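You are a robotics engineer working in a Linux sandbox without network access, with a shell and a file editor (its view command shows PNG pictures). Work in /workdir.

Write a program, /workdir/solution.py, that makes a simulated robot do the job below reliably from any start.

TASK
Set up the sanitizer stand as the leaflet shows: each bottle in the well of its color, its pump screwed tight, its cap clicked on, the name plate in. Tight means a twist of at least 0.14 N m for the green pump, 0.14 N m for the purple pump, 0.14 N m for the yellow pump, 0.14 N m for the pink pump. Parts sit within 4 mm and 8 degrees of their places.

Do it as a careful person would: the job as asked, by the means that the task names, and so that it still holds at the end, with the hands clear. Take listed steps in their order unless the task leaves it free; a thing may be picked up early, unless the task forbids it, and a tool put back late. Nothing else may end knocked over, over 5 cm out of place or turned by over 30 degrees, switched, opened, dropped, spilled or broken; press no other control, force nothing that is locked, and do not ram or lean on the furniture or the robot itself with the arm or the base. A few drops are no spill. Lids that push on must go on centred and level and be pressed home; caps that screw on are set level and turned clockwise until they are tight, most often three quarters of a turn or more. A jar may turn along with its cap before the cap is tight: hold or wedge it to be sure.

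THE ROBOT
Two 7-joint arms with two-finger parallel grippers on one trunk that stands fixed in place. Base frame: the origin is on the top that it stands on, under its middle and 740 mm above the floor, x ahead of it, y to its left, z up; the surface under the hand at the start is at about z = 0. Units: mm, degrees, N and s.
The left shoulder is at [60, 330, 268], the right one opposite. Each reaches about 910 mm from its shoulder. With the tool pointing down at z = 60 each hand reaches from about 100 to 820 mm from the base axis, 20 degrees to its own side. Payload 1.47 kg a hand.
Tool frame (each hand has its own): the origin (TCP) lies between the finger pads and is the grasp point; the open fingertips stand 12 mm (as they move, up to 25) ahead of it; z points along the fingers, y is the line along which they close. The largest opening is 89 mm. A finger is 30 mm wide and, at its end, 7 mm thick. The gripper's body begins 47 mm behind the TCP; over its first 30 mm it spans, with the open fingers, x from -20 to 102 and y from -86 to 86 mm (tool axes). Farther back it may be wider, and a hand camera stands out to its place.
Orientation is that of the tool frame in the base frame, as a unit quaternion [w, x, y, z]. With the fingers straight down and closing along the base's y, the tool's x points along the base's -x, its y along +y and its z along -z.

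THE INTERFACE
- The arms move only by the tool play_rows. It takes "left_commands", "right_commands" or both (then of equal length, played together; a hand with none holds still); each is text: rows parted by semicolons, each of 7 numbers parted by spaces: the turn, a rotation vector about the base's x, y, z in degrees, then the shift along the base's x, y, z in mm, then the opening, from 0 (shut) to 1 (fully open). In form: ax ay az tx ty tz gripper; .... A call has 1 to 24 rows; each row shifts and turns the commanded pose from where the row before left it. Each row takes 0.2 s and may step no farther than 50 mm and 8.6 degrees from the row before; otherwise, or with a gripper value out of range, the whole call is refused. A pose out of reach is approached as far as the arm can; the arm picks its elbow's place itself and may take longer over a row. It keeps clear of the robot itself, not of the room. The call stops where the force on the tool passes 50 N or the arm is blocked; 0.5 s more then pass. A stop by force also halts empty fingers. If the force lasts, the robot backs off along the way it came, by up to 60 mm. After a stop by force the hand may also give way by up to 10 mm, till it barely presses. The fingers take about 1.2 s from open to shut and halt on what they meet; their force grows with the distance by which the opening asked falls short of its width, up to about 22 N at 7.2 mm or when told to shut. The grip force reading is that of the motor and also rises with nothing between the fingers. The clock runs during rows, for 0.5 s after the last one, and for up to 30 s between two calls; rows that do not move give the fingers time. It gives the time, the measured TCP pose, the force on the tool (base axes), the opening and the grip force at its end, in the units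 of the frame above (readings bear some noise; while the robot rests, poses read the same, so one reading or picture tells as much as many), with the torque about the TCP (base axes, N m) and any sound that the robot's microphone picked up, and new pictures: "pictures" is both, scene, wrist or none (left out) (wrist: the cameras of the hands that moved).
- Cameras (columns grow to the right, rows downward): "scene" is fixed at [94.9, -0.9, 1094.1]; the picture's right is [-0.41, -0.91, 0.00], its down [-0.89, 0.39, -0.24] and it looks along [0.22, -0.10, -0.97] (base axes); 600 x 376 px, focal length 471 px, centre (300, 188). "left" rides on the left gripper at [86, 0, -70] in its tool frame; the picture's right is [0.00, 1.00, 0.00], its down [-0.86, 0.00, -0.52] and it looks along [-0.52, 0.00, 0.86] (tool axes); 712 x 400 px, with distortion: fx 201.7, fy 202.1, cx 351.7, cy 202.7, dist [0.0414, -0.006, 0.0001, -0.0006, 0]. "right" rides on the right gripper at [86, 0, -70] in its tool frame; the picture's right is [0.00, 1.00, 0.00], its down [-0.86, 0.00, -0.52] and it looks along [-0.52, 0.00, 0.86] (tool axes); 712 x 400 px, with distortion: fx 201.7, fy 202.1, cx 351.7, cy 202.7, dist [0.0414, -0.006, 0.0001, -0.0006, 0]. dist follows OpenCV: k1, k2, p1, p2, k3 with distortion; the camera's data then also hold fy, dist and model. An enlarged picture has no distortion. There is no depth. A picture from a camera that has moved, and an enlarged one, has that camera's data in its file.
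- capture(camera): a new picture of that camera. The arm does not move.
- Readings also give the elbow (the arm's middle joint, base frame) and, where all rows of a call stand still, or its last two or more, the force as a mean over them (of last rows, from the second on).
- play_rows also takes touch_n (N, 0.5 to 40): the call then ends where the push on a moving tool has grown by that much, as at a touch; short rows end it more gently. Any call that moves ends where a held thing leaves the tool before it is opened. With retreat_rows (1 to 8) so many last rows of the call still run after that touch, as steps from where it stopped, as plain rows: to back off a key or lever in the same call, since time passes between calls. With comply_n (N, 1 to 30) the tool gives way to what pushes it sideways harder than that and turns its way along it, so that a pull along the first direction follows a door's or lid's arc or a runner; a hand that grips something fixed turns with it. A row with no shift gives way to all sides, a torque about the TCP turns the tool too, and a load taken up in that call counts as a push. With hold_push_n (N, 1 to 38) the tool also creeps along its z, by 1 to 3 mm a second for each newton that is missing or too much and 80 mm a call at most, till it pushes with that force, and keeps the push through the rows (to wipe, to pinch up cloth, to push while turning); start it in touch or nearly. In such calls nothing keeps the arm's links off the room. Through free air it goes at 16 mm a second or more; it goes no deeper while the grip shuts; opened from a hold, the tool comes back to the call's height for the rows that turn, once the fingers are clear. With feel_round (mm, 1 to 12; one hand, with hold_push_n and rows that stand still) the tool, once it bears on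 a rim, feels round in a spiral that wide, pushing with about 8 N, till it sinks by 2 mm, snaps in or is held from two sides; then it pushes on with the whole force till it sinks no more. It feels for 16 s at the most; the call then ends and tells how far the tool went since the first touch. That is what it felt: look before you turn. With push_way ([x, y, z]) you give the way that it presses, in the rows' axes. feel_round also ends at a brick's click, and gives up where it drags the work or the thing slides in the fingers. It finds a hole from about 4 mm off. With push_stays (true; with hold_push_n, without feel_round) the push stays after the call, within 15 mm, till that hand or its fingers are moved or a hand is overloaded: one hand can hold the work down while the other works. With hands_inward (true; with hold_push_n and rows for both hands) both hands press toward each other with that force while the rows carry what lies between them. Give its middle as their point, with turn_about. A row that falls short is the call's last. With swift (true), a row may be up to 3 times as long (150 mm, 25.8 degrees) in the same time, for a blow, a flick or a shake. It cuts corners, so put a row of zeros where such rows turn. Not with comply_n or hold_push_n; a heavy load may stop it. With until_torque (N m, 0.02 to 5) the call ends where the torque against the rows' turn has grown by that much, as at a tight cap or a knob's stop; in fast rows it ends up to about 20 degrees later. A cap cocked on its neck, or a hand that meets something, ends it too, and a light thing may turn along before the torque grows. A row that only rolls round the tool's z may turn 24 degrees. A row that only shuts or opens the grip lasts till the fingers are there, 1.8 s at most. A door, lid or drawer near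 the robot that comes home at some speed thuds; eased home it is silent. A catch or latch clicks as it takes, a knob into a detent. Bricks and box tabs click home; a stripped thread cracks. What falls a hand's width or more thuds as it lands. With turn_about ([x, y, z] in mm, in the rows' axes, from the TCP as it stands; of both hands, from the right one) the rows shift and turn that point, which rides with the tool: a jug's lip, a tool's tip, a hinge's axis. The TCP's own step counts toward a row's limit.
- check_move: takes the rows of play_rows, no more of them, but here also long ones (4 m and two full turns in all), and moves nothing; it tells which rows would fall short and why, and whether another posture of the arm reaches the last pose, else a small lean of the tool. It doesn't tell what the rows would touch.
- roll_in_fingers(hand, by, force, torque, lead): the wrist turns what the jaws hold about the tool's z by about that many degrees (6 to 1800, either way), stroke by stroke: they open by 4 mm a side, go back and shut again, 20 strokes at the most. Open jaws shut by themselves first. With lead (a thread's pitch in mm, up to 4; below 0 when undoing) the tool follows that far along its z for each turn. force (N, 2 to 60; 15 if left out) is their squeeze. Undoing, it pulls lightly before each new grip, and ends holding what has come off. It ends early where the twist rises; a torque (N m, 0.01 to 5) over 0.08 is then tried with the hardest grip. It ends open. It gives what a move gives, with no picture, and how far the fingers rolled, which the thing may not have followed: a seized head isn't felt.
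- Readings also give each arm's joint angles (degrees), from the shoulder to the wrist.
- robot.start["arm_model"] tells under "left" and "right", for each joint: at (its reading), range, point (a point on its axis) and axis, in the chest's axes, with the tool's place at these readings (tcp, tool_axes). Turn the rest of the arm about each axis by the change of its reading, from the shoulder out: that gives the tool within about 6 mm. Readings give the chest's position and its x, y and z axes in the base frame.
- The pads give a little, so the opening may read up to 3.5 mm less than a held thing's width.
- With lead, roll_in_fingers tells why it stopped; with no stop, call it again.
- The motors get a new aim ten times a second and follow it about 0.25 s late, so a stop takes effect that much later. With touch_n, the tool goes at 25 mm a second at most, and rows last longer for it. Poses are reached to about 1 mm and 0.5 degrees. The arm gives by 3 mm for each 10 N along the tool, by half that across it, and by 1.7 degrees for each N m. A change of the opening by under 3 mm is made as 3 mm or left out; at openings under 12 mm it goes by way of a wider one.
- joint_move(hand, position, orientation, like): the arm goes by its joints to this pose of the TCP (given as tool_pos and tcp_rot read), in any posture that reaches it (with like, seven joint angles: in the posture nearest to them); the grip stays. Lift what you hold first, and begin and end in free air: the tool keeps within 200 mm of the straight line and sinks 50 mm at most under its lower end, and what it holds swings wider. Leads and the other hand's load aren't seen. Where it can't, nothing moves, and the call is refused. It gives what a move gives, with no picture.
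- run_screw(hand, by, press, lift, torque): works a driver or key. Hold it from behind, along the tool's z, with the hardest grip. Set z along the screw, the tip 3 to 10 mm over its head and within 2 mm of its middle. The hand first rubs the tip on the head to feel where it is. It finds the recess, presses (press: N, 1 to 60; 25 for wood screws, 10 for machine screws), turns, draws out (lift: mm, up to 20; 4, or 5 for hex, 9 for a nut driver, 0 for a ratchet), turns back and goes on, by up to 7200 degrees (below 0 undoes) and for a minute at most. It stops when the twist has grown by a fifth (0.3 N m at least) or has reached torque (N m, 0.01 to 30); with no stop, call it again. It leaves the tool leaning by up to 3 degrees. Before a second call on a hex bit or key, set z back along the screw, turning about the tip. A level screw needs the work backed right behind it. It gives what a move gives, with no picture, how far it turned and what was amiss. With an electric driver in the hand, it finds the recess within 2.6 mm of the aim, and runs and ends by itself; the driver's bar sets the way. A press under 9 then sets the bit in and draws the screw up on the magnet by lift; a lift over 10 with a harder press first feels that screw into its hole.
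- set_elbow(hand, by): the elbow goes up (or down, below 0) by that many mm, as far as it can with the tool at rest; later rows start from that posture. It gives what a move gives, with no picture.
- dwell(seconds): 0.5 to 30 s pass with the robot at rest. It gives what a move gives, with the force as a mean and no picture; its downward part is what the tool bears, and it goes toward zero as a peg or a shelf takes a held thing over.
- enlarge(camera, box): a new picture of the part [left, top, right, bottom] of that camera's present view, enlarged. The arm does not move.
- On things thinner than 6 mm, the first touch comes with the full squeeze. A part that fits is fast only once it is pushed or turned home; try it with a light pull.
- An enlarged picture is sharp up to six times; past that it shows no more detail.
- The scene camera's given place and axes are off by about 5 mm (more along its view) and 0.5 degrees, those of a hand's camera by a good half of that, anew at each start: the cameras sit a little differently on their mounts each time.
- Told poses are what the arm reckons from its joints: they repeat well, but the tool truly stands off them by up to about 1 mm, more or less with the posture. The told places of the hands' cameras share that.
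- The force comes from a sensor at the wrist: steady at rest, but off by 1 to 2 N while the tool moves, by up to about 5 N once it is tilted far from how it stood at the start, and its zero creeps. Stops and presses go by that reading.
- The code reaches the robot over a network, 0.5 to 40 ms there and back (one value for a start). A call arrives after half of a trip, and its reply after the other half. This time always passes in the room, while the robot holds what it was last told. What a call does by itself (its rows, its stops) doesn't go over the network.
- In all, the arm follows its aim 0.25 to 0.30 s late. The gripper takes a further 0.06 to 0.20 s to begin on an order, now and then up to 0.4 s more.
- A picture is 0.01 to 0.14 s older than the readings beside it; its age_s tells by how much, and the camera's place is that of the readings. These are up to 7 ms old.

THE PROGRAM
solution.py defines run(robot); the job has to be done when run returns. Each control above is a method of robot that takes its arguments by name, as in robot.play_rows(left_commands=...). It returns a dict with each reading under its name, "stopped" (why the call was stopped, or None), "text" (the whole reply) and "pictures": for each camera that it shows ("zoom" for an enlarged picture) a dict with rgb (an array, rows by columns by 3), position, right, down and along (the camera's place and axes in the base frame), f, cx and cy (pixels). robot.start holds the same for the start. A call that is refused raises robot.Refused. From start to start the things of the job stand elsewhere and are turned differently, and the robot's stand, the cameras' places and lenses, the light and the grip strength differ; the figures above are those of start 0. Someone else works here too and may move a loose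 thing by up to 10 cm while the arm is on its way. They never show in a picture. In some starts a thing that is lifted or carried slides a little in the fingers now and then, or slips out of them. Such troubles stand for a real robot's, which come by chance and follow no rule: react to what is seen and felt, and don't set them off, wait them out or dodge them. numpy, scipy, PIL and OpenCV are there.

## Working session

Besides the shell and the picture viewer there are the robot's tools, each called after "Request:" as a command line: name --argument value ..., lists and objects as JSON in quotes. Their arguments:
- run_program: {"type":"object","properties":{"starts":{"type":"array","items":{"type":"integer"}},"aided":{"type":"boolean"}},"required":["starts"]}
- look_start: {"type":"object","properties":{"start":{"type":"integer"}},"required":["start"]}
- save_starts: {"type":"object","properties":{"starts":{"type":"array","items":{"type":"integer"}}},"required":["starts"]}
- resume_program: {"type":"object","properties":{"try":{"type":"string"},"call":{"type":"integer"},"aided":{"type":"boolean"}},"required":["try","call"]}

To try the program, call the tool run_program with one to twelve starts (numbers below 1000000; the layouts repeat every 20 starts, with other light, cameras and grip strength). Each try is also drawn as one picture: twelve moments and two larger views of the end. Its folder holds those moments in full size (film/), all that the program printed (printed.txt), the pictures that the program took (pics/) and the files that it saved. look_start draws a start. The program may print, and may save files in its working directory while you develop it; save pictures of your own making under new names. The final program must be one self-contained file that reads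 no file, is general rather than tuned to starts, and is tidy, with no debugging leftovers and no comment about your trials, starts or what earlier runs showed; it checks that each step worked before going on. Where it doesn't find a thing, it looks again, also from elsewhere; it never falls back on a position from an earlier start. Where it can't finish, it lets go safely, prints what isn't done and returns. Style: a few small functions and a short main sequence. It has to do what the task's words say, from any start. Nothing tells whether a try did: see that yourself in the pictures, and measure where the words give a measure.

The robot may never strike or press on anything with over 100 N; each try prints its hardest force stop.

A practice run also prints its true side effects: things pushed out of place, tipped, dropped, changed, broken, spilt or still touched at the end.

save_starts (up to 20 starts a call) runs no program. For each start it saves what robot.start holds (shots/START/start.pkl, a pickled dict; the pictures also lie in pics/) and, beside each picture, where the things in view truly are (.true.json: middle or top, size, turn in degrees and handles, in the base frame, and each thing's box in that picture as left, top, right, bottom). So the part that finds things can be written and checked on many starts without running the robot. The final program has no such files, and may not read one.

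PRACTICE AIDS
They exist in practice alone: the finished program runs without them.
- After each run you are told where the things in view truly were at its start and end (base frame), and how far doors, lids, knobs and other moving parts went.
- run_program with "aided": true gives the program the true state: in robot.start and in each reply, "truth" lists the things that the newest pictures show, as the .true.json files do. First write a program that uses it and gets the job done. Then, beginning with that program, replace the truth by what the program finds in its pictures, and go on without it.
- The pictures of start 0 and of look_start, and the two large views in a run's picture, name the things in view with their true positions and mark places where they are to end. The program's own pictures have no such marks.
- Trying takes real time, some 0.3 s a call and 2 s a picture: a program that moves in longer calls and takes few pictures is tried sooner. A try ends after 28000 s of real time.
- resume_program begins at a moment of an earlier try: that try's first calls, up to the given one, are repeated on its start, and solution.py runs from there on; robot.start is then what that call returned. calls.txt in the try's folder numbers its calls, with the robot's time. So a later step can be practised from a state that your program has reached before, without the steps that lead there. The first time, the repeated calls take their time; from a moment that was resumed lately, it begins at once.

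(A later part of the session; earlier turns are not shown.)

```bash
cd /workdir && ls && wc -l src/* && cat src/a_geometry.py src/b_shapes.py src/c_arm.py
```

```text
F
G
L
__pycache__
all.py
cal.py
dbg.py
dev.py
dry.py
e1.py
e2.py
e3.py
e4.py
ed.py
fake.py
hd.py
log.txt
mont.py
mounts.pkl
off.py
pics
rect.py
runs
shots
solution.py
src
start0
v
viz.py
x1.py
xlib.py
  123 src/a_geometry.py
  112 src/b_shapes.py
  148 src/c_arm.py
  234 src/d_vision.py
  199 src/d_world.py
  187 src/e_motion.py
  125 src/f_look.py
  130 src/g_grasp.py
  123 src/h_work.py
  188 src/i_job.py
 1569 total
"""Sets up the sanitizer stand: bottles into their wells, then pumps, dust caps and the name plate.

The hand cameras locate each thing by fitting a model of its shape to their pictures. Grasps and
arm moves are planned against these models, and each step is checked by touch and by sight.
Lengths are in mm, angles in degrees; a pose is a 4 x 4 matrix in the base frame.
"""
import itertools
from collections import Counter, namedtuple
from contextlib import suppress
from functools import lru_cache

import cv2
import numpy as np
from numpy.linalg import inv, norm
from scipy import ndimage
from scipy.spatial.transform import Rotation

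# ---------------------------------------------------------------- geometry

X, Y, Z = np.eye(3)


def unit(v):
    return v / np.maximum(norm(v, axis=-1, keepdims=True), 1e-9)


def shift(by):
    pose = np.eye(4)
    pose[:3, 3] = by
    return pose


def spin(rotation_vector):
    pose = np.eye(4)
    pose[:3, :3] = cv2.Rodrigues(np.radians(rotation_vector))[0]
    return pose


def frame(at, z, x=(1, 0.01, 0.02)):
    """The pose at a point with a given z axis, and its x axis as near to x as can be."""
    z = unit(np.asarray(z, float))
    y = unit(np.cross(z, x))
    pose = shift(at)
    pose[:3, :3] = np.column_stack([np.cross(y, z), y, z])
    return pose


def heading(azimuth, elevation=0.0):
    a, e = np.radians([azimuth, elevation])
    return np.array([np.cos(a) * np.cos(e), np.sin(a) * np.cos(e), np.sin(e)])


def placed(pose, points):
    """Points carried by a pose, or by each of many poses."""
    return np.asarray(points) @ np.swapaxes(pose[..., :3, :3], -1, -2) + pose[..., None, :3, 3]


def placed_balls(pose, balls):
    centres = placed(pose, balls[:, :3])
    return np.concatenate([centres, np.broadcast_to(balls[:, 3:], centres.shape[:-1] + (1,))], -1)


def difference(a, b):
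    """The turn and the shift, in base axes, that lead from pose a to pose b."""
    turn = Rotation.from_matrix(b[..., :3, :3] @ np.swapaxes(a[..., :3, :3], -1, -2))
    return np.concatenate([turn.as_rotvec(degrees=True), b[..., :3, 3] - a[..., :3, 3]], -1)


def moved(pose, change):
    """A pose turned about its own origin and shifted: the converse of difference."""
    result = spin(change[:3]) @ pose
    result[:3, 3] = pose[:3, 3] + change[3:]
    return result


def angle(a, b):
    return np.degrees(np.arccos(np.clip(np.sum(unit(a) * unit(b), -1), -1, 1)))


def rod(a, b, radius):
    """Balls (x, y, z, radius) that fill a round rod."""
    count = int(np.ceil(norm(np.subtract(a, b)) / max(radius, 6))) + 1
    return np.column_stack([np.linspace(a, b, count), np.full(count, radius)])


def ring(z, radius, flat_x=0.0, flat_y=0.0):
    """A level circle, or a rectangle with round corners."""
    ways = np.array([heading(a) for a in np.arange(5.625, 360, 11.25)])
    return ways * radius + np.sign(ways) * [flat_x, flat_y, 0] + z * Z


WAYS = np.array([heading(a, e) for a in range(0, 360, 15) for e in (-45, 0, 45)] + [Z, -Z])
WAYS = WAYS.astype(np.float32)


class Piece:
    """A convex solid. Its tint tells how its outline shows in a picture, if it is to be fitted."""

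    def __init__(self, corners, tint=None, faces=WAYS, skin=0):
        self.corners, self.tint, self.faces = np.vstack(corners).astype(float), tint, faces
        self.low, self.high = self.corners.min(0), self.corners.max(0)
        self.reach = (self.corners @ WAYS.T).max(0).astype(np.float32) + skin
        self.face_reach = (self.corners @ faces.T).max(0)

    def distance(self, points):
        return (WAYS @ points.astype(np.float32).T - self.reach[:, None]).max(0)

    def entry(self, eye, points, margin=0.0):
        """At what share of the way from the eye to each point the sight line enters, or inf."""
        rate = self.faces @ (points - eye).T + 1e-9
        share = (self.face_reach + margin - self.faces @ eye)[:, None] / rate
        enter = np.where(rate < 0, share, 0).max(0)
        return np.where(enter < np.where(rate > 0, share, np.inf).min(0), enter, np.inf)


def block(x, y, z, tint=None):
    return Piece(list(itertools.product(x, y, z)), tint, np.array([X, Y, Z, -X, -Y, -Z]))


def drum(bottom, top, radius, tint=None, skin=0):
    return Piece([ring(bottom, radius), ring(top, radius)], tint, np.vstack([WAYS[1:-2:3], Z, -Z]), skin)


# ---------------------------------------------------------------- the things

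SHOULDER = np.array([60, 330, 268])
COLOURS = ("green", "purple", "yellow", "pink")
WELLS = dict(zip(COLOURS, (-96.0, -32.0, 32.0, 96.0)))
DECK, WELL_TOP, WELL_HALF = 16.0, 42.0, 27.4
SLOT_Y, SLOT_TOP = -50.0, 28.0
BOTTLE_TOP, CAP_TOP, PLATE_TOP = 106.0, 36.0, 40.0
MIDDLES = {"bottle": 50.0, "pump": 0.0, "cap": 18.0, "plate": 20.0, "stand": WELL_TOP}
SEATS = {"pump": 101.0, "cap": 110.5}
TUBE_END, COLLAR_HALF, PUMP_TOP, THREAD = -85.0, 9.0, 38.0, 9.0


@lru_cache(maxsize=None)
def shape(kind, colour):
    """The pieces of a thing in its own frame. A pump's origin is its collar, all others' the foot."""
    if kind == "bottle":
        return [Piece([ring(2, 4.5, 17, 17), ring(79.7, 4.5, 17, 17), ring(88, 11, 7, 7), ring(91, 12)], colour),
                drum(91, BOTTLE_TOP - 1, 10.7, colour)]
    if kind == "pump":
        return [drum(-COLLAR_HALF, COLLAR_HALF, 16, colour), drum(COLLAR_HALF, 18, 12.3, "white"),
                drum(18, 27, 4.2), drum(27, PUMP_TOP, 7.5, "white"),
                drum(-21, -COLLAR_HALF, 5.5), drum(TUBE_END + 5, -21, 0.1, "line", skin=2),
                drum(TUBE_END, TUBE_END + 5, 2.1, "white")]
    if kind == "cap":
        return [drum(0, CAP_TOP - 1, 15.1, colour)]
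    if kind == "plate":
        return [block((-60, 60), (-2, 2), (0, PLATE_TOP), colour)]
    if kind == "stand":
        wells = [block((x - WELL_HALF, x + WELL_HALF), (-WELL_HALF, WELL_HALF), (DECK, WELL_TOP), tint)
                 for tint, x in WELLS.items()]
        return wells + [block((-130, 130), (-62, 40), (0, DECK)),
                        block((-65, 65), (SLOT_Y - 6.5, SLOT_Y + 6.5), (DECK, SLOT_TOP))]
    if kind == "tray":
        return ([block((-135, 135), (-160, 160), (0, 4), "grey")]
                + [block((s * 131, s * 135), (-160, 160), (0, 10), "grey") for s in (-1, 1)]
                + [block((-135, 135), (s * 156, s * 160), (0, 10), "grey") for s in (-1, 1)])
    if kind == "rack":
        return (shape("tray", None) + [block((-122, 122), (15, 55), (82, 88), "white")]
                + [block((s * 118, s * 122), (15, 55), (4, 82)) for s in (-1, 1)])
    if kind == "leaflet":
        return [block((-210, 210), (0, 326), (-400, 0))]
    if kind == "fingers":
        pad = np.vstack([ring(y, 2, 13, 18) for y in (44.4, 51.2)])[:, [0, 2, 1]] + [0.7, 0, -9.2]
        return [Piece([pad * [1, side, 1]], "dark") for side in (-1, 1)]
    if kind == "wall":
        return [block((-2000, 2000), (-2000, 2000), (-500, 0))]
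    return [drum(0, 75, 48), block((-112, 75), (-28, 28), (75, 116))] + [
        Piece(np.vstack([ring(0, 66), ring(12, 66)]) + SHOULDER * (1, side, 0)) for side in (-1, 1)]


MARKS = {"bottle": [drum(BOTTLE_TOP - 0.1, BOTTLE_TOP, 8.8, "dark")]
                   + [block(*[(-14.1, 14.1), (s * 21.9, s * 22)][::order], (30.5, 75), "grey")
                      for s in (-1, 1) for order in (-1, 1)],
         "stand": [block((-61.8, 61.8), (SLOT_Y - 3.6, SLOT_Y + 3.6), (SLOT_TOP - 0.1, SLOT_TOP), "dark")]}
BALLS = {"bottle": rod(22 * Z, 84 * Z, 22), "cap": rod(15 * Z, 21 * Z, 15),
         "pump": np.vstack([rod(-83 * Z, -12 * Z, 2), rod(0 * Z, 0 * Z, 15), rod(18 * Z, 31 * Z, 7)]),
         "plate": np.vstack([rod((-58, 0, z), (58, 0, z), 2) for z in (2, 38)])}


class Thing:
    def __init__(self, kind, colour=None, pose=np.eye(4)):
        self.kind, self.colour = self.key = kind, colour
        self.pieces = shape(kind, colour)
        low, high = np.transpose([(piece.low, piece.high) for piece in self.pieces], (1, 0, 2))
        self.low, self.high = low.min(0), high.max(0)
        self.own_bounds = np.column_stack([(low + high) / 2, norm(high - low, axis=1) / 2])
        self.place(pose)

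    def place(self, pose):
        self.pose, self.inverse, self.bounds = pose, inv(pose), placed_balls(pose, self.own_bounds)
        self.middle = placed(pose, MIDDLES.get(self.kind, 0) * Z)[0]

    def __str__(self):
        return f"{self.colour} {self.kind}" if self.colour else self.kind

    def at(self, pose):
        return Thing(self.kind, self.colour, pose)

    def distance(self, twin):
        marks = BALLS.get(self.kind, self.own_bounds)[:, :3]
        return norm(placed(self.pose - twin.pose, marks), axis=1).max() + angle(self.pose[:3, 2], twin.pose[:3, 2]) / 4

    def outskirts(self, margin=8):
        return placed(self.pose, list(itertools.product(*zip(self.low - margin, self.high + margin))))


def clearance(things, balls, enough=40.0):
    """For each set of balls, the least distance to any of the things."""
    flat = balls.reshape(-1, 4)
    reach = flat[:, 3] + enough
    for thing in things:
        local = placed(thing.inverse, flat[:, :3])
        rows = np.flatnonzero(box_distance(thing, local) < reach)
        for piece in thing.pieces if len(rows) else ():
            near = rows[box_distance(piece, local[rows]) < reach[rows]]
            reach[near] = np.minimum(reach[near], piece.distance(local[near]))
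    return (reach - flat[:, 3]).reshape(balls.shape[:-1]).min(-1)


def box_distance(solid, points):
    x, y, z = np.maximum(solid.low - points, points - solid.high).T
    return np.maximum(np.maximum(x, y), z)


def ball_gap(a, b):
    """The least distance between two sets of balls."""
    p, q = a[..., :3], b[..., :3]
    square = (p ** 2).sum(-1)[..., None] + (q ** 2).sum(-1)[..., None, :] - 2 * p @ np.swapaxes(q, -1, -2)
    return (np.sqrt(np.abs(square)) - a[..., 3:] - b[..., None, :, 3]).min((-1, -2))


# ---------------------------------------------------------------- the robot's shape and joints

OPEN = 88.8
CAMERA = frame((86, 0, -70), (-0.517, 0, 0.856), Y)
MAST = rod((0, 0, 110), (-200, 0, 900), 26)
# The links of the right arm, stretched upward: (joint, from, to, radius), from the shoulder.
LINKS = [(0, (0, 0, -230), (0, 0, 0), 48), (0, (0, 0, 0), (0, 90, 0), 52),
         (1, (0, 95, 0), (0, 95, 115), 46), (1, (0, 95, 115), (0, 0, 115), 48),
         (1, (0, 0, 115), (0, 0, 210), 50), (2, (0, 0, 210), (52, 0, 293), 50),
         (3, (52, 0, 293), (52, -90, 293), 48), (3, (52, -90, 293), (-25, -85, 370), 44),
         (3, (-25, -85, 370), (-25, 0, 370), 46), (3, (-25, 0, 370), (-25, 0, 500), 46),
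         (4, (-25, 0, 490), (-25, -60, 560), 40), (4, (-25, -60, 560), (-25, -55, 635), 42),
         (5, (-25, -55, 635), (-25, 40, 635), 44), (5, (-25, 40, 635), (-101, 0, 635), 44),
         (5, (-101, 0, 635), (-101, 0, 715), 43)]


def fingertip(gap):
    """How far the fingertips stand ahead of the TCP: they swing on links of 55 mm."""
    return np.sqrt(55 ** 2 - (gap / 2 - 8.5) ** 2) - 29.7


@lru_cache(maxsize=None)
def hand_balls(gap):
    tip, y = fingertip(gap), gap / 2
    knuckle = (0, y + 42 - 0.08 * gap, tip - 72 - 0.1 * gap)
    half = [rod((x, y + 3.5, tip - 3.5), (x, y + 3.5, tip - 36), 3.5) for x in (-12, 12)]
    half += [rod((-6, y + 3.5, tip - 3.5), (6, y + 3.5, tip - 3.5), 3.5),
             rod((0, y + 7, tip - 14), (0, y + 7, tip - 38), 7),
             rod((-8, y + 11, tip - 46), (8, y + 11, tip - 46), 7),
             rod((0, y + 17, tip - 54), knuckle, 8), rod(knuckle, (0, 45, -85), 8),
             rod((0, 0, -85), (0, 27, -85), 27), rod((0, 0, -125), (0, 16, -125), 36),
             rod((-44, 10, -92), (-44, 10, -110), 14), rod((0, 42, -165), (0, 42, -165), 12)]
    half += [rod((x, 5, -57), (x, 42, -57), 10) for x in (-11, 11)]
    half = np.vstack(half)
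    return np.vstack([half, half * [1, -1, 1, 1], rod((40, 0, -122), (80, 0, -92), 8),
                      rod((93, 0, -81), (93, 0, -81), 20)])


class Arm:
    """One arm: its kinematics, its last readings and what it holds."""

    def __init__(self, name, start):
        model = start["arm_model"][name]
        self.name, self.side = name, 1 if name == "left" else -1
        self.zero, self.limits = np.array(model["at"]), np.array(model["range"]).T
        self.axes = unit(np.array(model["axis"]))
        self.points = np.array(model["point"]) + start["chest position"]
        self.flange = frame(np.add(model["tcp"], start["chest position"]),
                            model["tool_axes"][2], model["tool_axes"][0])
        upright, mirror = self.links(np.zeros((1, 7)))[0], [1, -self.side, 1, 1]
        self.link_balls = [(joint, placed_balls(inv(upright[joint]) @ shift(self.points[0]),
                                                rod(a, b, radius) * mirror))
                           for joint, a, b, radius in LINKS]
        self.held, self.hold, self.width, self.parked = None, None, None, False
        self.gains, self.mount = grey_gains(start["pictures"][name]["rgb"]), np.eye(4)
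        self.read(start)

    def read(self, reply):
        self.pose = shift(reply[self.name + "_tool_pos"])
        self.pose[:3, :3] = Rotation.from_quat(np.roll(reply[self.name + "_tcp_rot"], -1)).as_matrix()
        self.joints = np.array(reply[self.name + "_joint angles"])
        self.gap = reply[self.name + "_finger_gap"]
        self.force, self.torque = (np.array(reply[self.name + name]) for name in ("_ft_force", "_ft_torque"))
        if self.held:
            self.held.place(self.pose @ self.hold)

    def links(self, joints):
        """For each posture, how each link has moved since the start."""
        turn = np.radians(joints - self.zero)[..., None, None]
        cross = np.cross(np.eye(3), self.axes[:, None])
        steps = np.tile(np.eye(4), (len(joints), 7, 1, 1))
        steps[..., :3, :3] += np.sin(turn) * cross + (1 - np.cos(turn)) * (cross @ cross)
        steps[..., :3, 3] = self.points - np.einsum("njab,jb->nja", steps[..., :3, :3], self.points)
        for joint in range(1, 7):
            steps[:, joint] = steps[:, joint - 1] @ steps[:, joint]
        return steps

    def jacobian(self, joints):
        """Tool poses, their turn and shift (in 5 mm) for a degree of each joint, and the same
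        for the elbow's height."""
        links = self.links(joints)
        tool = links[:, 6] @ self.flange
        axes = np.einsum("njab,jb->nja", links[..., :3, :3], self.axes)
        points = np.einsum("njab,jb->nja", links[..., :3, :3], self.points) + links[..., :3, 3]
        sweep = np.radians(np.cross(axes, tool[:, None, :3, 3] - points)) / 5
        rise = np.radians(np.cross(axes, points[:, 3:4] - points))[..., 2] * (np.arange(7) < 3)
        return tool, np.swapaxes(np.concatenate([axes, sweep], -1), 1, 2), points[:, 3, 2], rise

    def follow(self, joints, poses):
        """The postures in which rows bring the tool to the poses, and how freely it can move on."""
        for _ in range(2):
            tool, jacobian, _, _ = self.jacobian(joints)
            error = difference(tool, poses) / [1, 1, 1, 5, 5, 5]
            joints = joints + np.clip(least_motion(jacobian, error), -40, 40)
        to_limit = np.minimum(joints - self.limits[0], self.limits[1] - joints).min(1)
        stiffness = np.trace(inv(jacobian @ np.swapaxes(jacobian, 1, 2) + 1e-6 * np.eye(6)), 0, 1, 2)
        ease = np.minimum(to_limit - 7, 150 / np.sqrt(stiffness) - 18)
        return joints, np.where(norm(error, axis=1) < 6, ease, -1)

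    def lift_elbow(self, joints, rise, steps=10):
        """The postures that raising the elbow passes, and whether it ends where it should."""
        tool, _, height, _ = self.jacobian(joints)
        goal, passed, sure = height + rise, [], np.ones(len(joints), bool)
        for _ in range(steps):
            now, jacobian, height, slope = self.jacobian(joints)
            slope = slope - least_motion(jacobian, np.einsum("nij,nj->ni", jacobian, slope))
            steep = norm(slope, axis=1)
            sure &= steep > 0.15
            joints = (joints + unit(slope) * np.clip((goal - height) / (steep + 1e-6), -8, 8)[:, None]
                      + least_motion(jacobian, difference(now, tool) / [1, 1, 1, 5, 5, 5]))
            passed.append(joints)
        return passed, (rise == 0) | sure & (np.abs(goal - height) < 2)

    def balls(self, joints, loaded=True):
        """For each posture, the balls of the upper arm, of the forearm and of the hand with its load."""
        links = self.links(joints)
        upper, fore = (np.concatenate([placed_balls(links[:, joint], balls)
                                       for joint, balls in self.link_balls if joint in part], 1)
                       for part in ((0, 1), (2, 3, 4, 5)))
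        hand = hand_balls(round(self.gap))
        if self.held and loaded:
            hand = np.vstack([hand, placed_balls(self.hold, BALLS[self.held.kind])])
        return upper, fore, placed_balls(links[:, 6] @ self.flange, hand)

    def coordinates(self, poses):
        """Poses as distance, azimuth and height from the shoulder, the tool's lean and its roll."""
        x, y, z = (poses[:, :3, 3] - self.points[0]).T
        lean = unit(np.cross(-Z, poses[:, :3, 2])) * angle(-Z, poses[:, :3, 2])[:, None]
        side = Rotation.from_rotvec(-lean, degrees=True).apply(poses[:, :3, 0].copy())
        return np.column_stack([np.hypot(x, y), np.degrees(np.arctan2(y, x)), z, lean[:, :2],
                                np.degrees(np.arctan2(side[:, 1], side[:, 0]))])

    def poses(self, coordinates):
        """The converse of coordinates."""
        distance, azimuth, z, lean_x, lean_y, roll = coordinates.T
        turn = (Rotation.from_rotvec(np.column_stack([lean_x, lean_y, 0 * z]), degrees=True)
                * Rotation.from_rotvec(roll[:, None] * Z, degrees=True))
        poses, azimuth = np.tile(np.eye(4), (len(z), 1, 1)), np.radians(azimuth)
        poses[:, :3, :3] = turn.as_matrix() * [1, -1, -1]
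        poses[:, :3, 3] = np.column_stack([distance * np.cos(azimuth), distance * np.sin(azimuth), z])
        return shift(self.points[0]) @ poses


def least_motion(jacobian, change):
    square = jacobian @ np.swapaxes(jacobian, 1, 2) + 1e-4 * np.eye(6)
    return (np.linalg.solve(square, change[..., None]) * jacobian).sum(1)
```

```bash
cd /workdir && cat src/d_vision.py src/d_world.py
```

```text
# ---------------------------------------------------------------- pictures and fitting

# Middle and half width of the hue, and the saturation, once a picture is balanced to grey.
TINTS = {"green": (130, 50, 0.3), "purple": (262, 30, 0.36), "yellow": (54, 11.5, 0.56),
         "pink": (330, 32, 0.3), "teal": (195, 45, 0.18), "wood": (45, 22, 0.24)}
Edges = namedtuple("Edges", "points normals offsets weights")
Fit = namedtuple("Fit", "thing quality count")
# How far a thing may be expected to have turned about, and shifted along, each axis.
FREE, UPRIGHT, LEVEL = (30, 30, 30, 30, 30, 30), (0, 0, 30, 30, 30, 1), (0, 0, 30, 30, 30, 0)
NEARBY, STANDING, SLIDING = (4, 4, 4, 3, 3, 3), (0, 0, 3, 2.5, 2.5, 0), (0, 4, 0, 2, 0, 3)
MOUNT = (0.3, 0.3, 0.3, 0.3, 0.3, 0.3)


def grey_gains(rgb):
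    """The channel gains that make the gripper's shell, and all that looks like it, grey."""
    pixels = cv2.blur(rgb.astype(np.float32), (5, 5))[::4, ::4]
    grey = unit(np.median(pixels[-4:, 70:108], axis=(0, 1)))
    pixels = unit(pixels[(pixels.min(2) > 50) & (pixels.max(2) < 250)])
    for _ in range(5):
        grey = np.average(pixels, 0, np.exp(-(norm(pixels - grey, axis=1) / 0.035) ** 2) + 1e-9)
    return grey.max() / grey


def tint_of(rgb, tint):
    """How well each pixel matches a tint, from 0 to 1."""
    hue, saturation, value = cv2.split(cv2.cvtColor(rgb.astype(np.float32), cv2.COLOR_RGB2HSV))
    if tint == "dark":
        return np.clip(2.5 * (1 - value / (value.max(1, keepdims=True) + 1)), 0, 1)
    if tint == "grey":
        most = saturation.max(1, keepdims=True)
        return np.clip((most - saturation) / np.maximum(0.5 * most, 0.13), 0, 1)
    middle, width, full = TINTS[tint]
    off = np.abs((hue - middle + 180) % 360 - 180) / width
    full = full * np.where(value > 250, 0.6, 1 + 12 / (value + 1))
    return np.clip(saturation / full, 0, 1) * np.clip(3 - 2.5 * off, 0, 1)


class Picture:
    """A hand camera's picture, balanced and free of distortion."""

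    def __init__(self, data, arm, arms):
        self.lens = np.array([[data["f"], 0, data["cx"]], [0, data.get("fy", data["f"]), data["cy"]], [0, 0, 1]])
        self.rgb = np.clip(data["rgb"] * arm.gains, 0, 255).astype(np.uint8)
        if data.get("dist") is not None:
            self.rgb = cv2.remap(self.rgb, *cv2.initUndistortRectifyMap(
                self.lens, np.array(data["dist"]), None, self.lens, self.rgb.shape[1::-1], cv2.CV_32FC1),
                cv2.INTER_CUBIC)
        self.arm, self.tool = arm, arm.pose
        self.locate()
        self.patches = {}
        balls = np.vstack([MAST] + [b[0] for a in arms for b in a.balls(a.joints[None], loaded=False)])
        self.free = self.beside(balls) & (ndimage.minimum_filter(self.rgb.max(2), 5) > 0)

    def locate(self):
        self.pose = self.tool @ self.arm.mount @ CAMERA
        self.eye = self.pose[:3, 3]

    def beside(self, balls):
        """The pixels that none of the balls covers."""
        height, width = self.rgb.shape[:2]
        far = norm(balls[:, :3] - self.eye, axis=1)
        balls, far = balls[far > balls[:, 3] + 25], far[far > balls[:, 3] + 25]
        rays = self.rays(np.stack(np.meshgrid(np.arange(2, width + 2, 4), np.arange(2, height + 2, 4)), -1))
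        cones = (balls[:, :3] - self.eye).T / np.sqrt(far ** 2 - (balls[:, 3] + 2) ** 2)
        free = (rays.astype(np.float32) @ cones.astype(np.float32)).max(-1) < 1
        return np.kron(free, np.ones((4, 4), bool))[:height, :width]

    def rays(self, pixels):
        return unit(np.insert(pixels, 2, 1, axis=-1) @ (self.pose[:3, :3] @ inv(self.lens)).T)

    def project(self, points):
        seen = (points - self.eye) @ self.pose[:3, :3] @ self.lens.T
        return np.where(seen[..., 2:] > 5, seen[..., :2] / np.maximum(seen[..., 2:], 5), -1e4).astype(np.float32)

    def sample(self, image, points):
        """The image's values at a two-dimensional array of points; zero beyond its rim."""
        return cv2.remap(image.astype(np.uint8, copy=False), self.project(points), None, cv2.INTER_LINEAR)

    def shows(self, points):
        return self.sample(self.free.view(np.uint8), points) > 0

    def frames(self, corners):
        """Whether a solid lies in front of the camera and at least partly within the picture."""
        pixels = self.project(corners)
        return pixels.min() > -5e3 and (pixels.max(0) > 0).all() and (pixels.min(0) < self.free.shape[::-1]).all()

    def unexplained(self, tint, things):
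        """The patches of a tint that none of the things accounts for, and the pixels that they do."""
        if tint not in self.patches:
            self.patches[tint] = (tint_of(cv2.blur(self.rgb, (3, 3)), tint) > 0.6) & self.free
        known = np.zeros(self.free.shape, np.uint8)
        for thing in things:
            for piece in (piece for piece in thing.pieces if piece.tint == tint):
                corners = placed(thing.pose, piece.corners)
                if self.frames(corners):
                    cv2.fillConvexPoly(known, cv2.convexHull(self.project(corners)).astype(np.int32), 1)
        known = cv2.dilate(known, np.ones((9, 9))) > 0
        patches = (self.patches[tint] & ~known).astype(np.uint8)
        outlines = cv2.findContours(patches, cv2.RETR_EXTERNAL, cv2.CHAIN_APPROX_SIMPLE)[0]
        return [cv2.convexHull(line) for line in outlines if cv2.contourArea(line) > 40], known

    def outline(self, corners):
        """Points along the outline of a convex solid, and the ways out of it across the sight lines."""
        hull = corners[cv2.convexHull(self.project(corners), returnPoints=False)[:, 0]]
        sides = np.roll(hull, -1, 0) - hull
        marks = np.concatenate([[0], np.cumsum(norm(np.cross(sides, unit(hull - self.eye)), axis=1))])
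        count = int(3 * np.sqrt(marks[-1])) + 1
        share, side = np.modf(np.interp((np.arange(count) + 0.5) / count * marks[-1], marks, range(len(marks))))
        side = side.astype(int) % len(hull)
        points = hull[side] + share[:, None] * sides[side]
        return points, unit(np.cross(sides[side], points - self.eye))

    def edges(self, points, normals, tint, reach):
        """How far along each normal the outline really lies, and how much to trust that."""
        steps = np.linspace(-1.3, 1.3, 41) * reach
        rgb = self.sample(self.rgb, points[:, None] + normals[:, None] * steps[:, None]).astype(np.float32)
        pixel = norm(points[0] - self.eye) / self.lens[0, 0]
        blur = max(1, 0.7 * pixel / (steps[1] - steps[0]))
        if tint == "line":
            smooth, gap = ndimage.gaussian_filter1d(rgb, blur, 1), int(3.5 / (steps[1] - steps[0])) + 1
            wide = np.pad(smooth, ((0, 0), (gap, gap), (0, 0)), "edge")
            both = ((smooth - wide[:, :-2 * gap]) * (smooth - wide[:, 2 * gap:])).sum(2)
            score = clear = np.sqrt(np.maximum(both, 0)) / 30
        else:
            shade = unit(rgb + 20) if tint in COLOURS else rgb
            score = clear = norm(ndimage.gaussian_filter1d(shade, blur, 1, 1), axis=2) * blur / 10
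            if tint != "white":
                inside = tint_of(rgb, "dark" if tint == "teal" else tint)
                clear = -ndimage.gaussian_filter1d(inside, 2 * blur, 1, 1) * 8 * blur
                score = score * np.clip(clear, 0, 0.7)
        best = (score * (1 - 0.3 * (steps / reach) ** 2))[:, 3:-3].argmax(1) + 3
        found = clear[np.arange(len(best)), best] > 0.45
        return Edges(points, normals, steps[best], found / np.hypot(0.6, pixel))


def hidden(eye, points, things, tint=None, own=None):
    """Which points lie behind a piece of the things, or in line with a piece of the same tint."""
    covered, far = np.zeros(len(points), bool), norm(points - eye, axis=1)
    pieces = [(thing, piece) for thing in things for piece in thing.pieces]
    bounds = np.concatenate([thing.bounds for thing in things])
    centres, radii = bounds[:, :3] - eye, bounds[:, 3]
    near = ((points - eye) / far[:, None] @ centres.T) ** 2 > (centres ** 2).sum(1) - radii ** 2
    for i in np.flatnonzero(near.any(0) & (radii < 1000)):
        thing, piece = pieces[i]
        if piece is not own:
            limit = np.inf if piece.tint == tint and tint in TINTS else 1 - 5 / far
            covered |= piece.entry(placed(thing.inverse, eye)[0], placed(thing.inverse, points), 0.7) < limit
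    return covered


def measure(things, pictures, others, reach):
    """The edges that the pictures show near the outlines of the things."""
    found = [Edges(np.zeros((0, 3)), np.zeros((0, 3)), np.zeros(0), np.zeros(0))]
    pieces = [(thing, piece) for thing in things for piece in thing.pieces + MARKS.get(thing.kind, [])]
    for picture, (thing, piece) in itertools.product(pictures, pieces):
        corners = placed(thing.pose, piece.corners)
        if piece.tint and picture.frames(corners):
            points, normals = picture.outline(corners)
            seen = picture.shows(points[:, None] + normals[:, None] * [[-2], [2]]).all(1)
            if seen.any():
                seen[seen] = ~hidden(picture.eye, points[seen], [*things, *others], piece.tint, piece)
            if seen.any():
                found.append(picture.edges(points[seen], normals[seen], piece.tint, reach))
    return Edges(*map(np.concatenate, zip(*found)))


def leverage(edges, pose):
    """How far each edge moves for a turn about, and a shift along, each axis of a pose."""
    moments = np.radians(np.cross(edges.points - pose[:3, 3], edges.normals))
    return np.hstack([moments @ pose[:3, :3], edges.normals @ pose[:3, :3]])


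def adjust(slopes, offsets, weights, back, freedom, reach):
    """The change that explains the offsets best, with outliers ignored and a pull toward back."""
    change, stiffness = np.zeros(len(back)), (np.array(freedom) + 1e-4) ** -2
    for scale in reach * np.array([1, 0.5, 0.3, 0.2, 0.2, 0.2]):
        trusted = slopes.T * (weights / (1 + ((offsets - slopes @ change) / scale) ** 2)) ** 2 / 10
        change = np.linalg.solve(trusted @ slopes + np.diag(stiffness), trusted @ offsets + back * stiffness)
    return change


def fit(thing, pictures, others, freedom, reaches=(12, 6, 3.5), pivot=None, load=()):
    """Moves a model and its load onto their outlines, as freely as is given for each turn and shift of the pivot.
    Returns it, the share of its outline that is borne out, and how many points of that were in view."""
    pivot = shift(thing.pose[:3, 3]) if pivot is None else pivot
    first, motion = inv(pivot) @ thing.pose, np.eye(4)
    for reach in reaches:
        carried = [part.at(pivot @ motion @ inv(pivot) @ part.pose) for part in load]
        edges = measure([thing, *carried], pictures, others, reach)
        slopes = leverage(edges, pivot @ shift(motion[:3, 3]))
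        change = adjust(slopes, *edges[2:], difference(motion, np.eye(4)), freedom, reach)
        motion = moved(motion, change)
        thing = thing.at(pivot @ motion @ first)
    near = (edges.weights > 0) * np.exp(-((edges.offsets - slopes @ change) * edges.weights / 2) ** 2)
    return Fit(thing, near.sum() / (len(near) + 3), len(near))


def track(thing, pictures, others, freedom, pivot=None, load=()):
    """Fits a thing near its last place, unless one farther off explains the pictures clearly better."""
    near = fit(thing, pictures, others, freedom, (4, 3.5), pivot, load)
    far = fit(thing, pictures, others, 6 * np.array(freedom), (12, 8, 5, 3.5), pivot, load)
    return far if far.quality * min(1, (far.count + 10) / (near.count + 10)) > near.quality + 0.1 else near


def mount_by_fingers(picture):
    """How far a camera sits off its place on the hand, from where it sees the open fingers."""
    picture.free[:] = True
    fingers = fit(Thing("fingers", pose=picture.tool), [picture], [], (0, 0, 0, 9, 9, 9), (9, 6, 4, 3, 2))[0]
    return inv(fingers.pose) @ picture.tool


def calibrate(arms, things, pictures, others):
    """Corrects how the cameras sit, so that all pictures agree on where the things stand."""
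    count, first = len(arms) + len(things), [arm.mount for arm in arms]
    for reach in (5, 3):
        rows = []
        for (i, thing), picture in itertools.product(enumerate(things, len(arms)), pictures):
            edges = measure([thing], [picture], [other for other in others if other is not thing], reach)
            slopes = np.zeros((len(edges.points), count, 6))
            slopes[:, i] = leverage(edges, shift(thing.pose[:3, 3]))
            slopes[:, arms.index(picture.arm)] = -leverage(edges, picture.tool)
            rows.append((slopes.reshape(-1, 6 * count), *edges[2:]))
        back = np.zeros((count, 6))
        back[:len(arms)] = [difference(arm.mount, mount) for arm, mount in zip(arms, first)]
        changes = adjust(*map(np.concatenate, zip(*rows)), back.ravel(),
                         MOUNT * len(arms) + LEVEL * len(things), reach).reshape(-1, 6)
        for arm, change in zip(arms, changes):
            arm.mount = moved(arm.mount, change)
        for thing, change in zip(things, changes[len(arms):]):
            thing.place(moved(thing.pose, change))
        for picture in pictures:
            picture.locate()


# ---------------------------------------------------------------- what stands where

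CELL = 4.0
BENCH = np.stack(np.meshgrid(np.arange(0, 900, CELL), np.arange(-1100, 1100, CELL), 0, indexing="ij"), -1)[:, :, 0]
PARTS = [*itertools.product(("bottle", "pump", "cap"), COLOURS), ("plate", "teal")]


def bare_wood(pictures):
    """A map of the bench: for each cell, the share of the pictures that show wood there."""
    seen = np.array([picture.shows(BENCH) for picture in pictures])
    wood = seen * [tint_of(picture.sample(picture.rgb, BENCH), "wood") for picture in pictures]
    return (wood.sum(0) / np.maximum(seen.sum(0), 1)).astype(np.float32)


def footprints(wood, half_x, half_y, yaws, allowed=True, open_back=False):
    """The poses of the rectangles that stand out best from the wood."""
    span = np.arange(-60, 61) * CELL
    cells, matches = np.stack(np.meshgrid(span, span, 0, indexing="ij"), -1)[:, :, 0], []
    for yaw in yaws:
        x, y, _ = np.moveaxis(cells @ spin(yaw * Z)[:3, :3], -1, 0)
        outside = np.maximum(np.abs(x) - half_x, np.abs(y) - half_y)
        pattern = outside * np.exp(-(outside / 7) ** 2) * ((y < 0) | (not open_back))
        matches.append((cv2.filter2D(wood, -1, pattern) * allowed).ravel())
    matches, places = np.array(matches), BENCH.reshape(-1, 3)
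    for _ in range(8):
        turn, cell = np.unravel_index(matches.argmax(), matches.shape)
        yield shift(places[cell]) @ spin(yaws[turn] * Z)
        matches[:, norm(places - places[cell], axis=1) < 25] = 0


def best_fit(fits):
    return max(fits, key=lambda result: result.quality, default=Fit(None, 0, 0))


class World:
    """All that has been seen: the room, the stand and the loose parts."""

    def __init__(self):
        self.room = [Thing("wall"), Thing("wall", pose=frame(-330 * X, X, Y)), Thing("robot")]
        self.parts, self.lost, self.trays, self.unexplored = {}, {}, [], []
        self.low = self.high = self.stand = self.leaflet = None

    def obstacles(self, *but):
        return [thing for thing in [*self.room, *self.unexplored, *self.parts.values()] if thing not in but]

    def find_walls(self, pictures):
        """The bench stands in a corner, with walls along its right and its far edge."""
        wood = ndimage.binary_opening((bare_wood(pictures) > 0.7) & (BENCH[..., 0] > 100), np.ones((9, 9)))
        self.low, self.high = BENCH[wood].min(0) * Y, BENCH[wood].max(0) + 200 * Z
        self.room += [Thing("wall", pose=frame(self.low - 5, Y)), Thing("wall", pose=frame(self.high - 20, -X, Y))]
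        self.unexplored = [Thing("wall", pose=shift(150 * Z)),
                           Thing("wall", pose=frame((self.high[0] - 230) * X, heading(180, 36), Y))]

    def find_stand(self, pictures):
        stands = [Thing("stand", pose=deck @ spin(yaw * Z) @ shift(11 * Y))
                  for deck in footprints(bare_wood(pictures), 130, 51, range(0, 180, 3)) for yaw in (0, 180)]
        return best_fit(fit(stand, pictures, [], LEVEL, load=[part.at(stand.pose @ self.stand.inverse @ part.pose)
                                                              for part in self.load(self.stand)])
                        for stand in stands).thing

    def find_furniture(self, pictures):
        wood = bare_wood(pictures)
        foot = next(footprints(wood, 210, 40, [-90], BENCH[..., 0] > self.high[0] - 250, True))
        self.leaflet = Thing("leaflet", pose=frame(placed(foot, -40 * Y)[0], heading(180, 36), -Y))
        self.stand = self.find_stand(pictures)
        for kind, side in (("rack", -1), ("tray", 1)):
            beside = side * (BENCH[..., 1] - self.stand.pose[1, 3]) > 150
            pose = next(footprints(wood, 135, 160, range(-120, -59, 2), beside))
            self.trays.append(fit(Thing(kind, pose=pose), pictures, self.room, LEVEL, (8, 5))[0])
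        self.room += [self.leaflet, *self.trays, self.stand]
        self.unexplored = []

    def floor(self, point):
        """The height of the table or tray under a point."""
        return 4.0 * any(box_distance(tray, placed(inv(tray.pose), point * (X + Y) + Z))[0] < 0 for tray in self.trays)

    def stands(self, thing):
        height = thing.pose[2, 3] - self.floor(thing.pose[:3, 3])
        return thing.kind in ("bottle", "cap") and thing.pose[2, 2] > 0.996 and abs(height) < 4

    def goal(self, thing):
        """Where a part belongs."""
        x, y = (0, SLOT_Y) if thing.kind == "plate" else (WELLS[thing.colour], 0)
        return self.stand.pose @ shift((x, y, DECK + SEATS.get(thing.kind, 0)))

    def seated(self, thing):
        """Whether a part is in its place, even if it is not yet fast."""
        off = inv(self.goal(thing)) @ thing.pose
        return off[2, 2] > 0.97 and norm(off[:3, 3]) < {"pump": 16, "cap": 9}.get(thing.kind, 7)

    def load(self, thing):
        return [part for part in self.parts.values() if thing is self.stand and self.seated(part)]

    def sightings(self, tint, pictures):
        """The points at which unexplained patches of a tint meet, the likeliest first."""
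        things, points, maps = self.obstacles(), [np.zeros((0, 3))], []
        for picture in pictures:
            patches, known = picture.unexplained(tint, things)
            votes = (known | ~picture.free).astype(np.uint8)
            for patch in patches:
                moments = cv2.moments(patch)
                ray = picture.rays(np.array([moments["m10"], moments["m01"]]) / moments["m00"])
                line = picture.eye + np.outer(np.arange(4, 160, 4) - picture.eye[2], ray / min(ray[2], -0.01))
                printed = hidden(picture.eye, line[:1], [self.leaflet])[0]
                cv2.fillConvexPoly(votes, patch, 1 if printed else 2)
                beside = np.clip(line - self.high, 0, 250 * Y)
                points.append(line[(box_distance(self, line - beside) <= 0) & ~printed])
            maps.append(cv2.GaussianBlur(votes * 100, (0, 0), picture.lens[0, 0] / 100))
        points, found = np.vstack(points)[:30000], []
        if len(points):
            votes = sum((picture.sample(votes, points[None])[0] / 100 - 1) * picture.shows(points[None])[0]
                        * ~hidden(picture.eye, points, things) for picture, votes in zip(pictures, maps))
            while votes.max() > 1 and len(found) < 5:
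                found.append(points[votes.argmax()])
                votes[norm(points - found[-1], axis=1) < 35] = 0
        return found

    def sharpest(self, point, pictures, own=None, count=6):
        """The pictures that show a point best, no two of them from one place."""
        chosen, things = [], self.obstacles(own)
        for picture in sorted(pictures, key=lambda p: norm(p.eye - point) / p.lens[0, 0]):
            if (len(chosen) < count and picture.shows(point[None, None]).all()
                    and all(norm(picture.eye - other.eye) > 10 for other in chosen)
                    and not hidden(picture.eye, point[None], things)[0]):
                chosen.append(picture)
        return chosen

    def guesses(self, kind, point, toppled):
        """The poses from which to fit a part that was sighted at a point, and how freely."""
        foot, guesses = shift((*point[:2], self.floor(point))), []
        yaws = {"bottle": (0, 30, 60), "pump": (), "cap": (0,), "plate": range(0, 180, 15)}[kind]
        for yaw, offset in itertools.product(yaws, (-35, 0, 35) if kind == "plate" else (0,)):
            guesses.append((foot @ spin(yaw * Z) @ shift(offset * X), UPRIGHT))
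        if toppled or kind == "pump":
            axes = [heading(a, e) for a in range(0, 360, 45) for e in (5, -40, 50)] + [heading(0, 89)]
            guesses += [(frame(point, axis, np.cross(axis, Z)) @ shift(-MIDDLES[kind] * Z), FREE) for axis in axes]
        return guesses

    def identify(self, kinds, colour, point, pictures):
        """The part that best explains a sighting, and how well."""
        things, pictures, fits = self.obstacles(), self.sharpest(point, pictures), []
        for kind in kinds if len(pictures) > 1 else ():
            rough = [(fit(Thing(kind, colour, pose), pictures[:3], [], freedom, (14, 8)), freedom)
                     for pose, freedom in self.guesses(kind, point, (kind, colour) in self.lost)]
            for result, freedom in sorted(rough, key=lambda pair: -pair[0].quality)[:len(rough) // 8 + 1]:
                fits.append(fit(result.thing, pictures, things, freedom, (10, 6, 4, 3.5)))
        return best_fit(fits)

    def search(self, wanted, pictures, qualities=(0.6, 0.5)):
        """Looks for the wanted parts among all that the known things do not account for."""
        for needed, colour in itertools.product(qualities, (*COLOURS, "teal")):
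            tried = []
            while kinds := [kind for kind, tint in wanted if tint == colour and (kind, tint) not in self.parts]:
                points = [p for p in self.sightings(colour, pictures) if all(norm(p - q) > 20 for q in tried)]
                if not points:
                    break
                tried.append(points[0])
                thing, quality, _ = self.identify(kinds, colour, points[0], pictures)
                if quality > needed:
                    self.add(thing)

    def add(self, thing):
        """Takes note of a part. One that nearly stands on the bench does so exactly."""
        if self.stands(thing):
            x, y, _ = thing.pose[:3, 3]
            thing.place(frame((x, y, self.floor(thing.pose[:3, 3])), Z, thing.pose[:3, 0]))
        self.parts[thing.key] = thing
        self.lost.pop(thing.key, None)

    def lose(self, thing):
        self.lost[thing.key] = self.parts.pop(thing.key)

    def compare(self, thing, pictures, freedom):
        """A thing's pose in the pictures and how far it has moved: inf if it is gone, nan if they do not tell."""
        load = self.load(thing)
        found = track(thing, pictures, self.obstacles(thing, *load), freedom, load=load)
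        if found.count < 20 or found.quality < 0.45:
            return thing.pose, np.inf if found.count >= 20 and found.quality < 0.35 else np.nan
        return found.thing.pose, found.thing.distance(thing)

    def refit(self, thing, pictures, freedom):
        pose, distance = self.compare(thing, pictures, freedom)
        self.move(thing, pose)
        return distance

    def move(self, thing, pose):
        for part in self.load(thing):
            part.place(pose @ thing.inverse @ part.pose)
        thing.place(pose)

    def check_near(self, picture, things):
        """Loses the parts that a picture ought to show from near by, but does not show where they were."""
        for thing in things:
            if norm(thing.middle - picture.eye) < 280:
                found = fit(thing, [picture], self.obstacles(thing), NEARBY, (6, 4.5))
                if found.count > 18 and found.quality < 0.25:
                    self.lose(thing)
```

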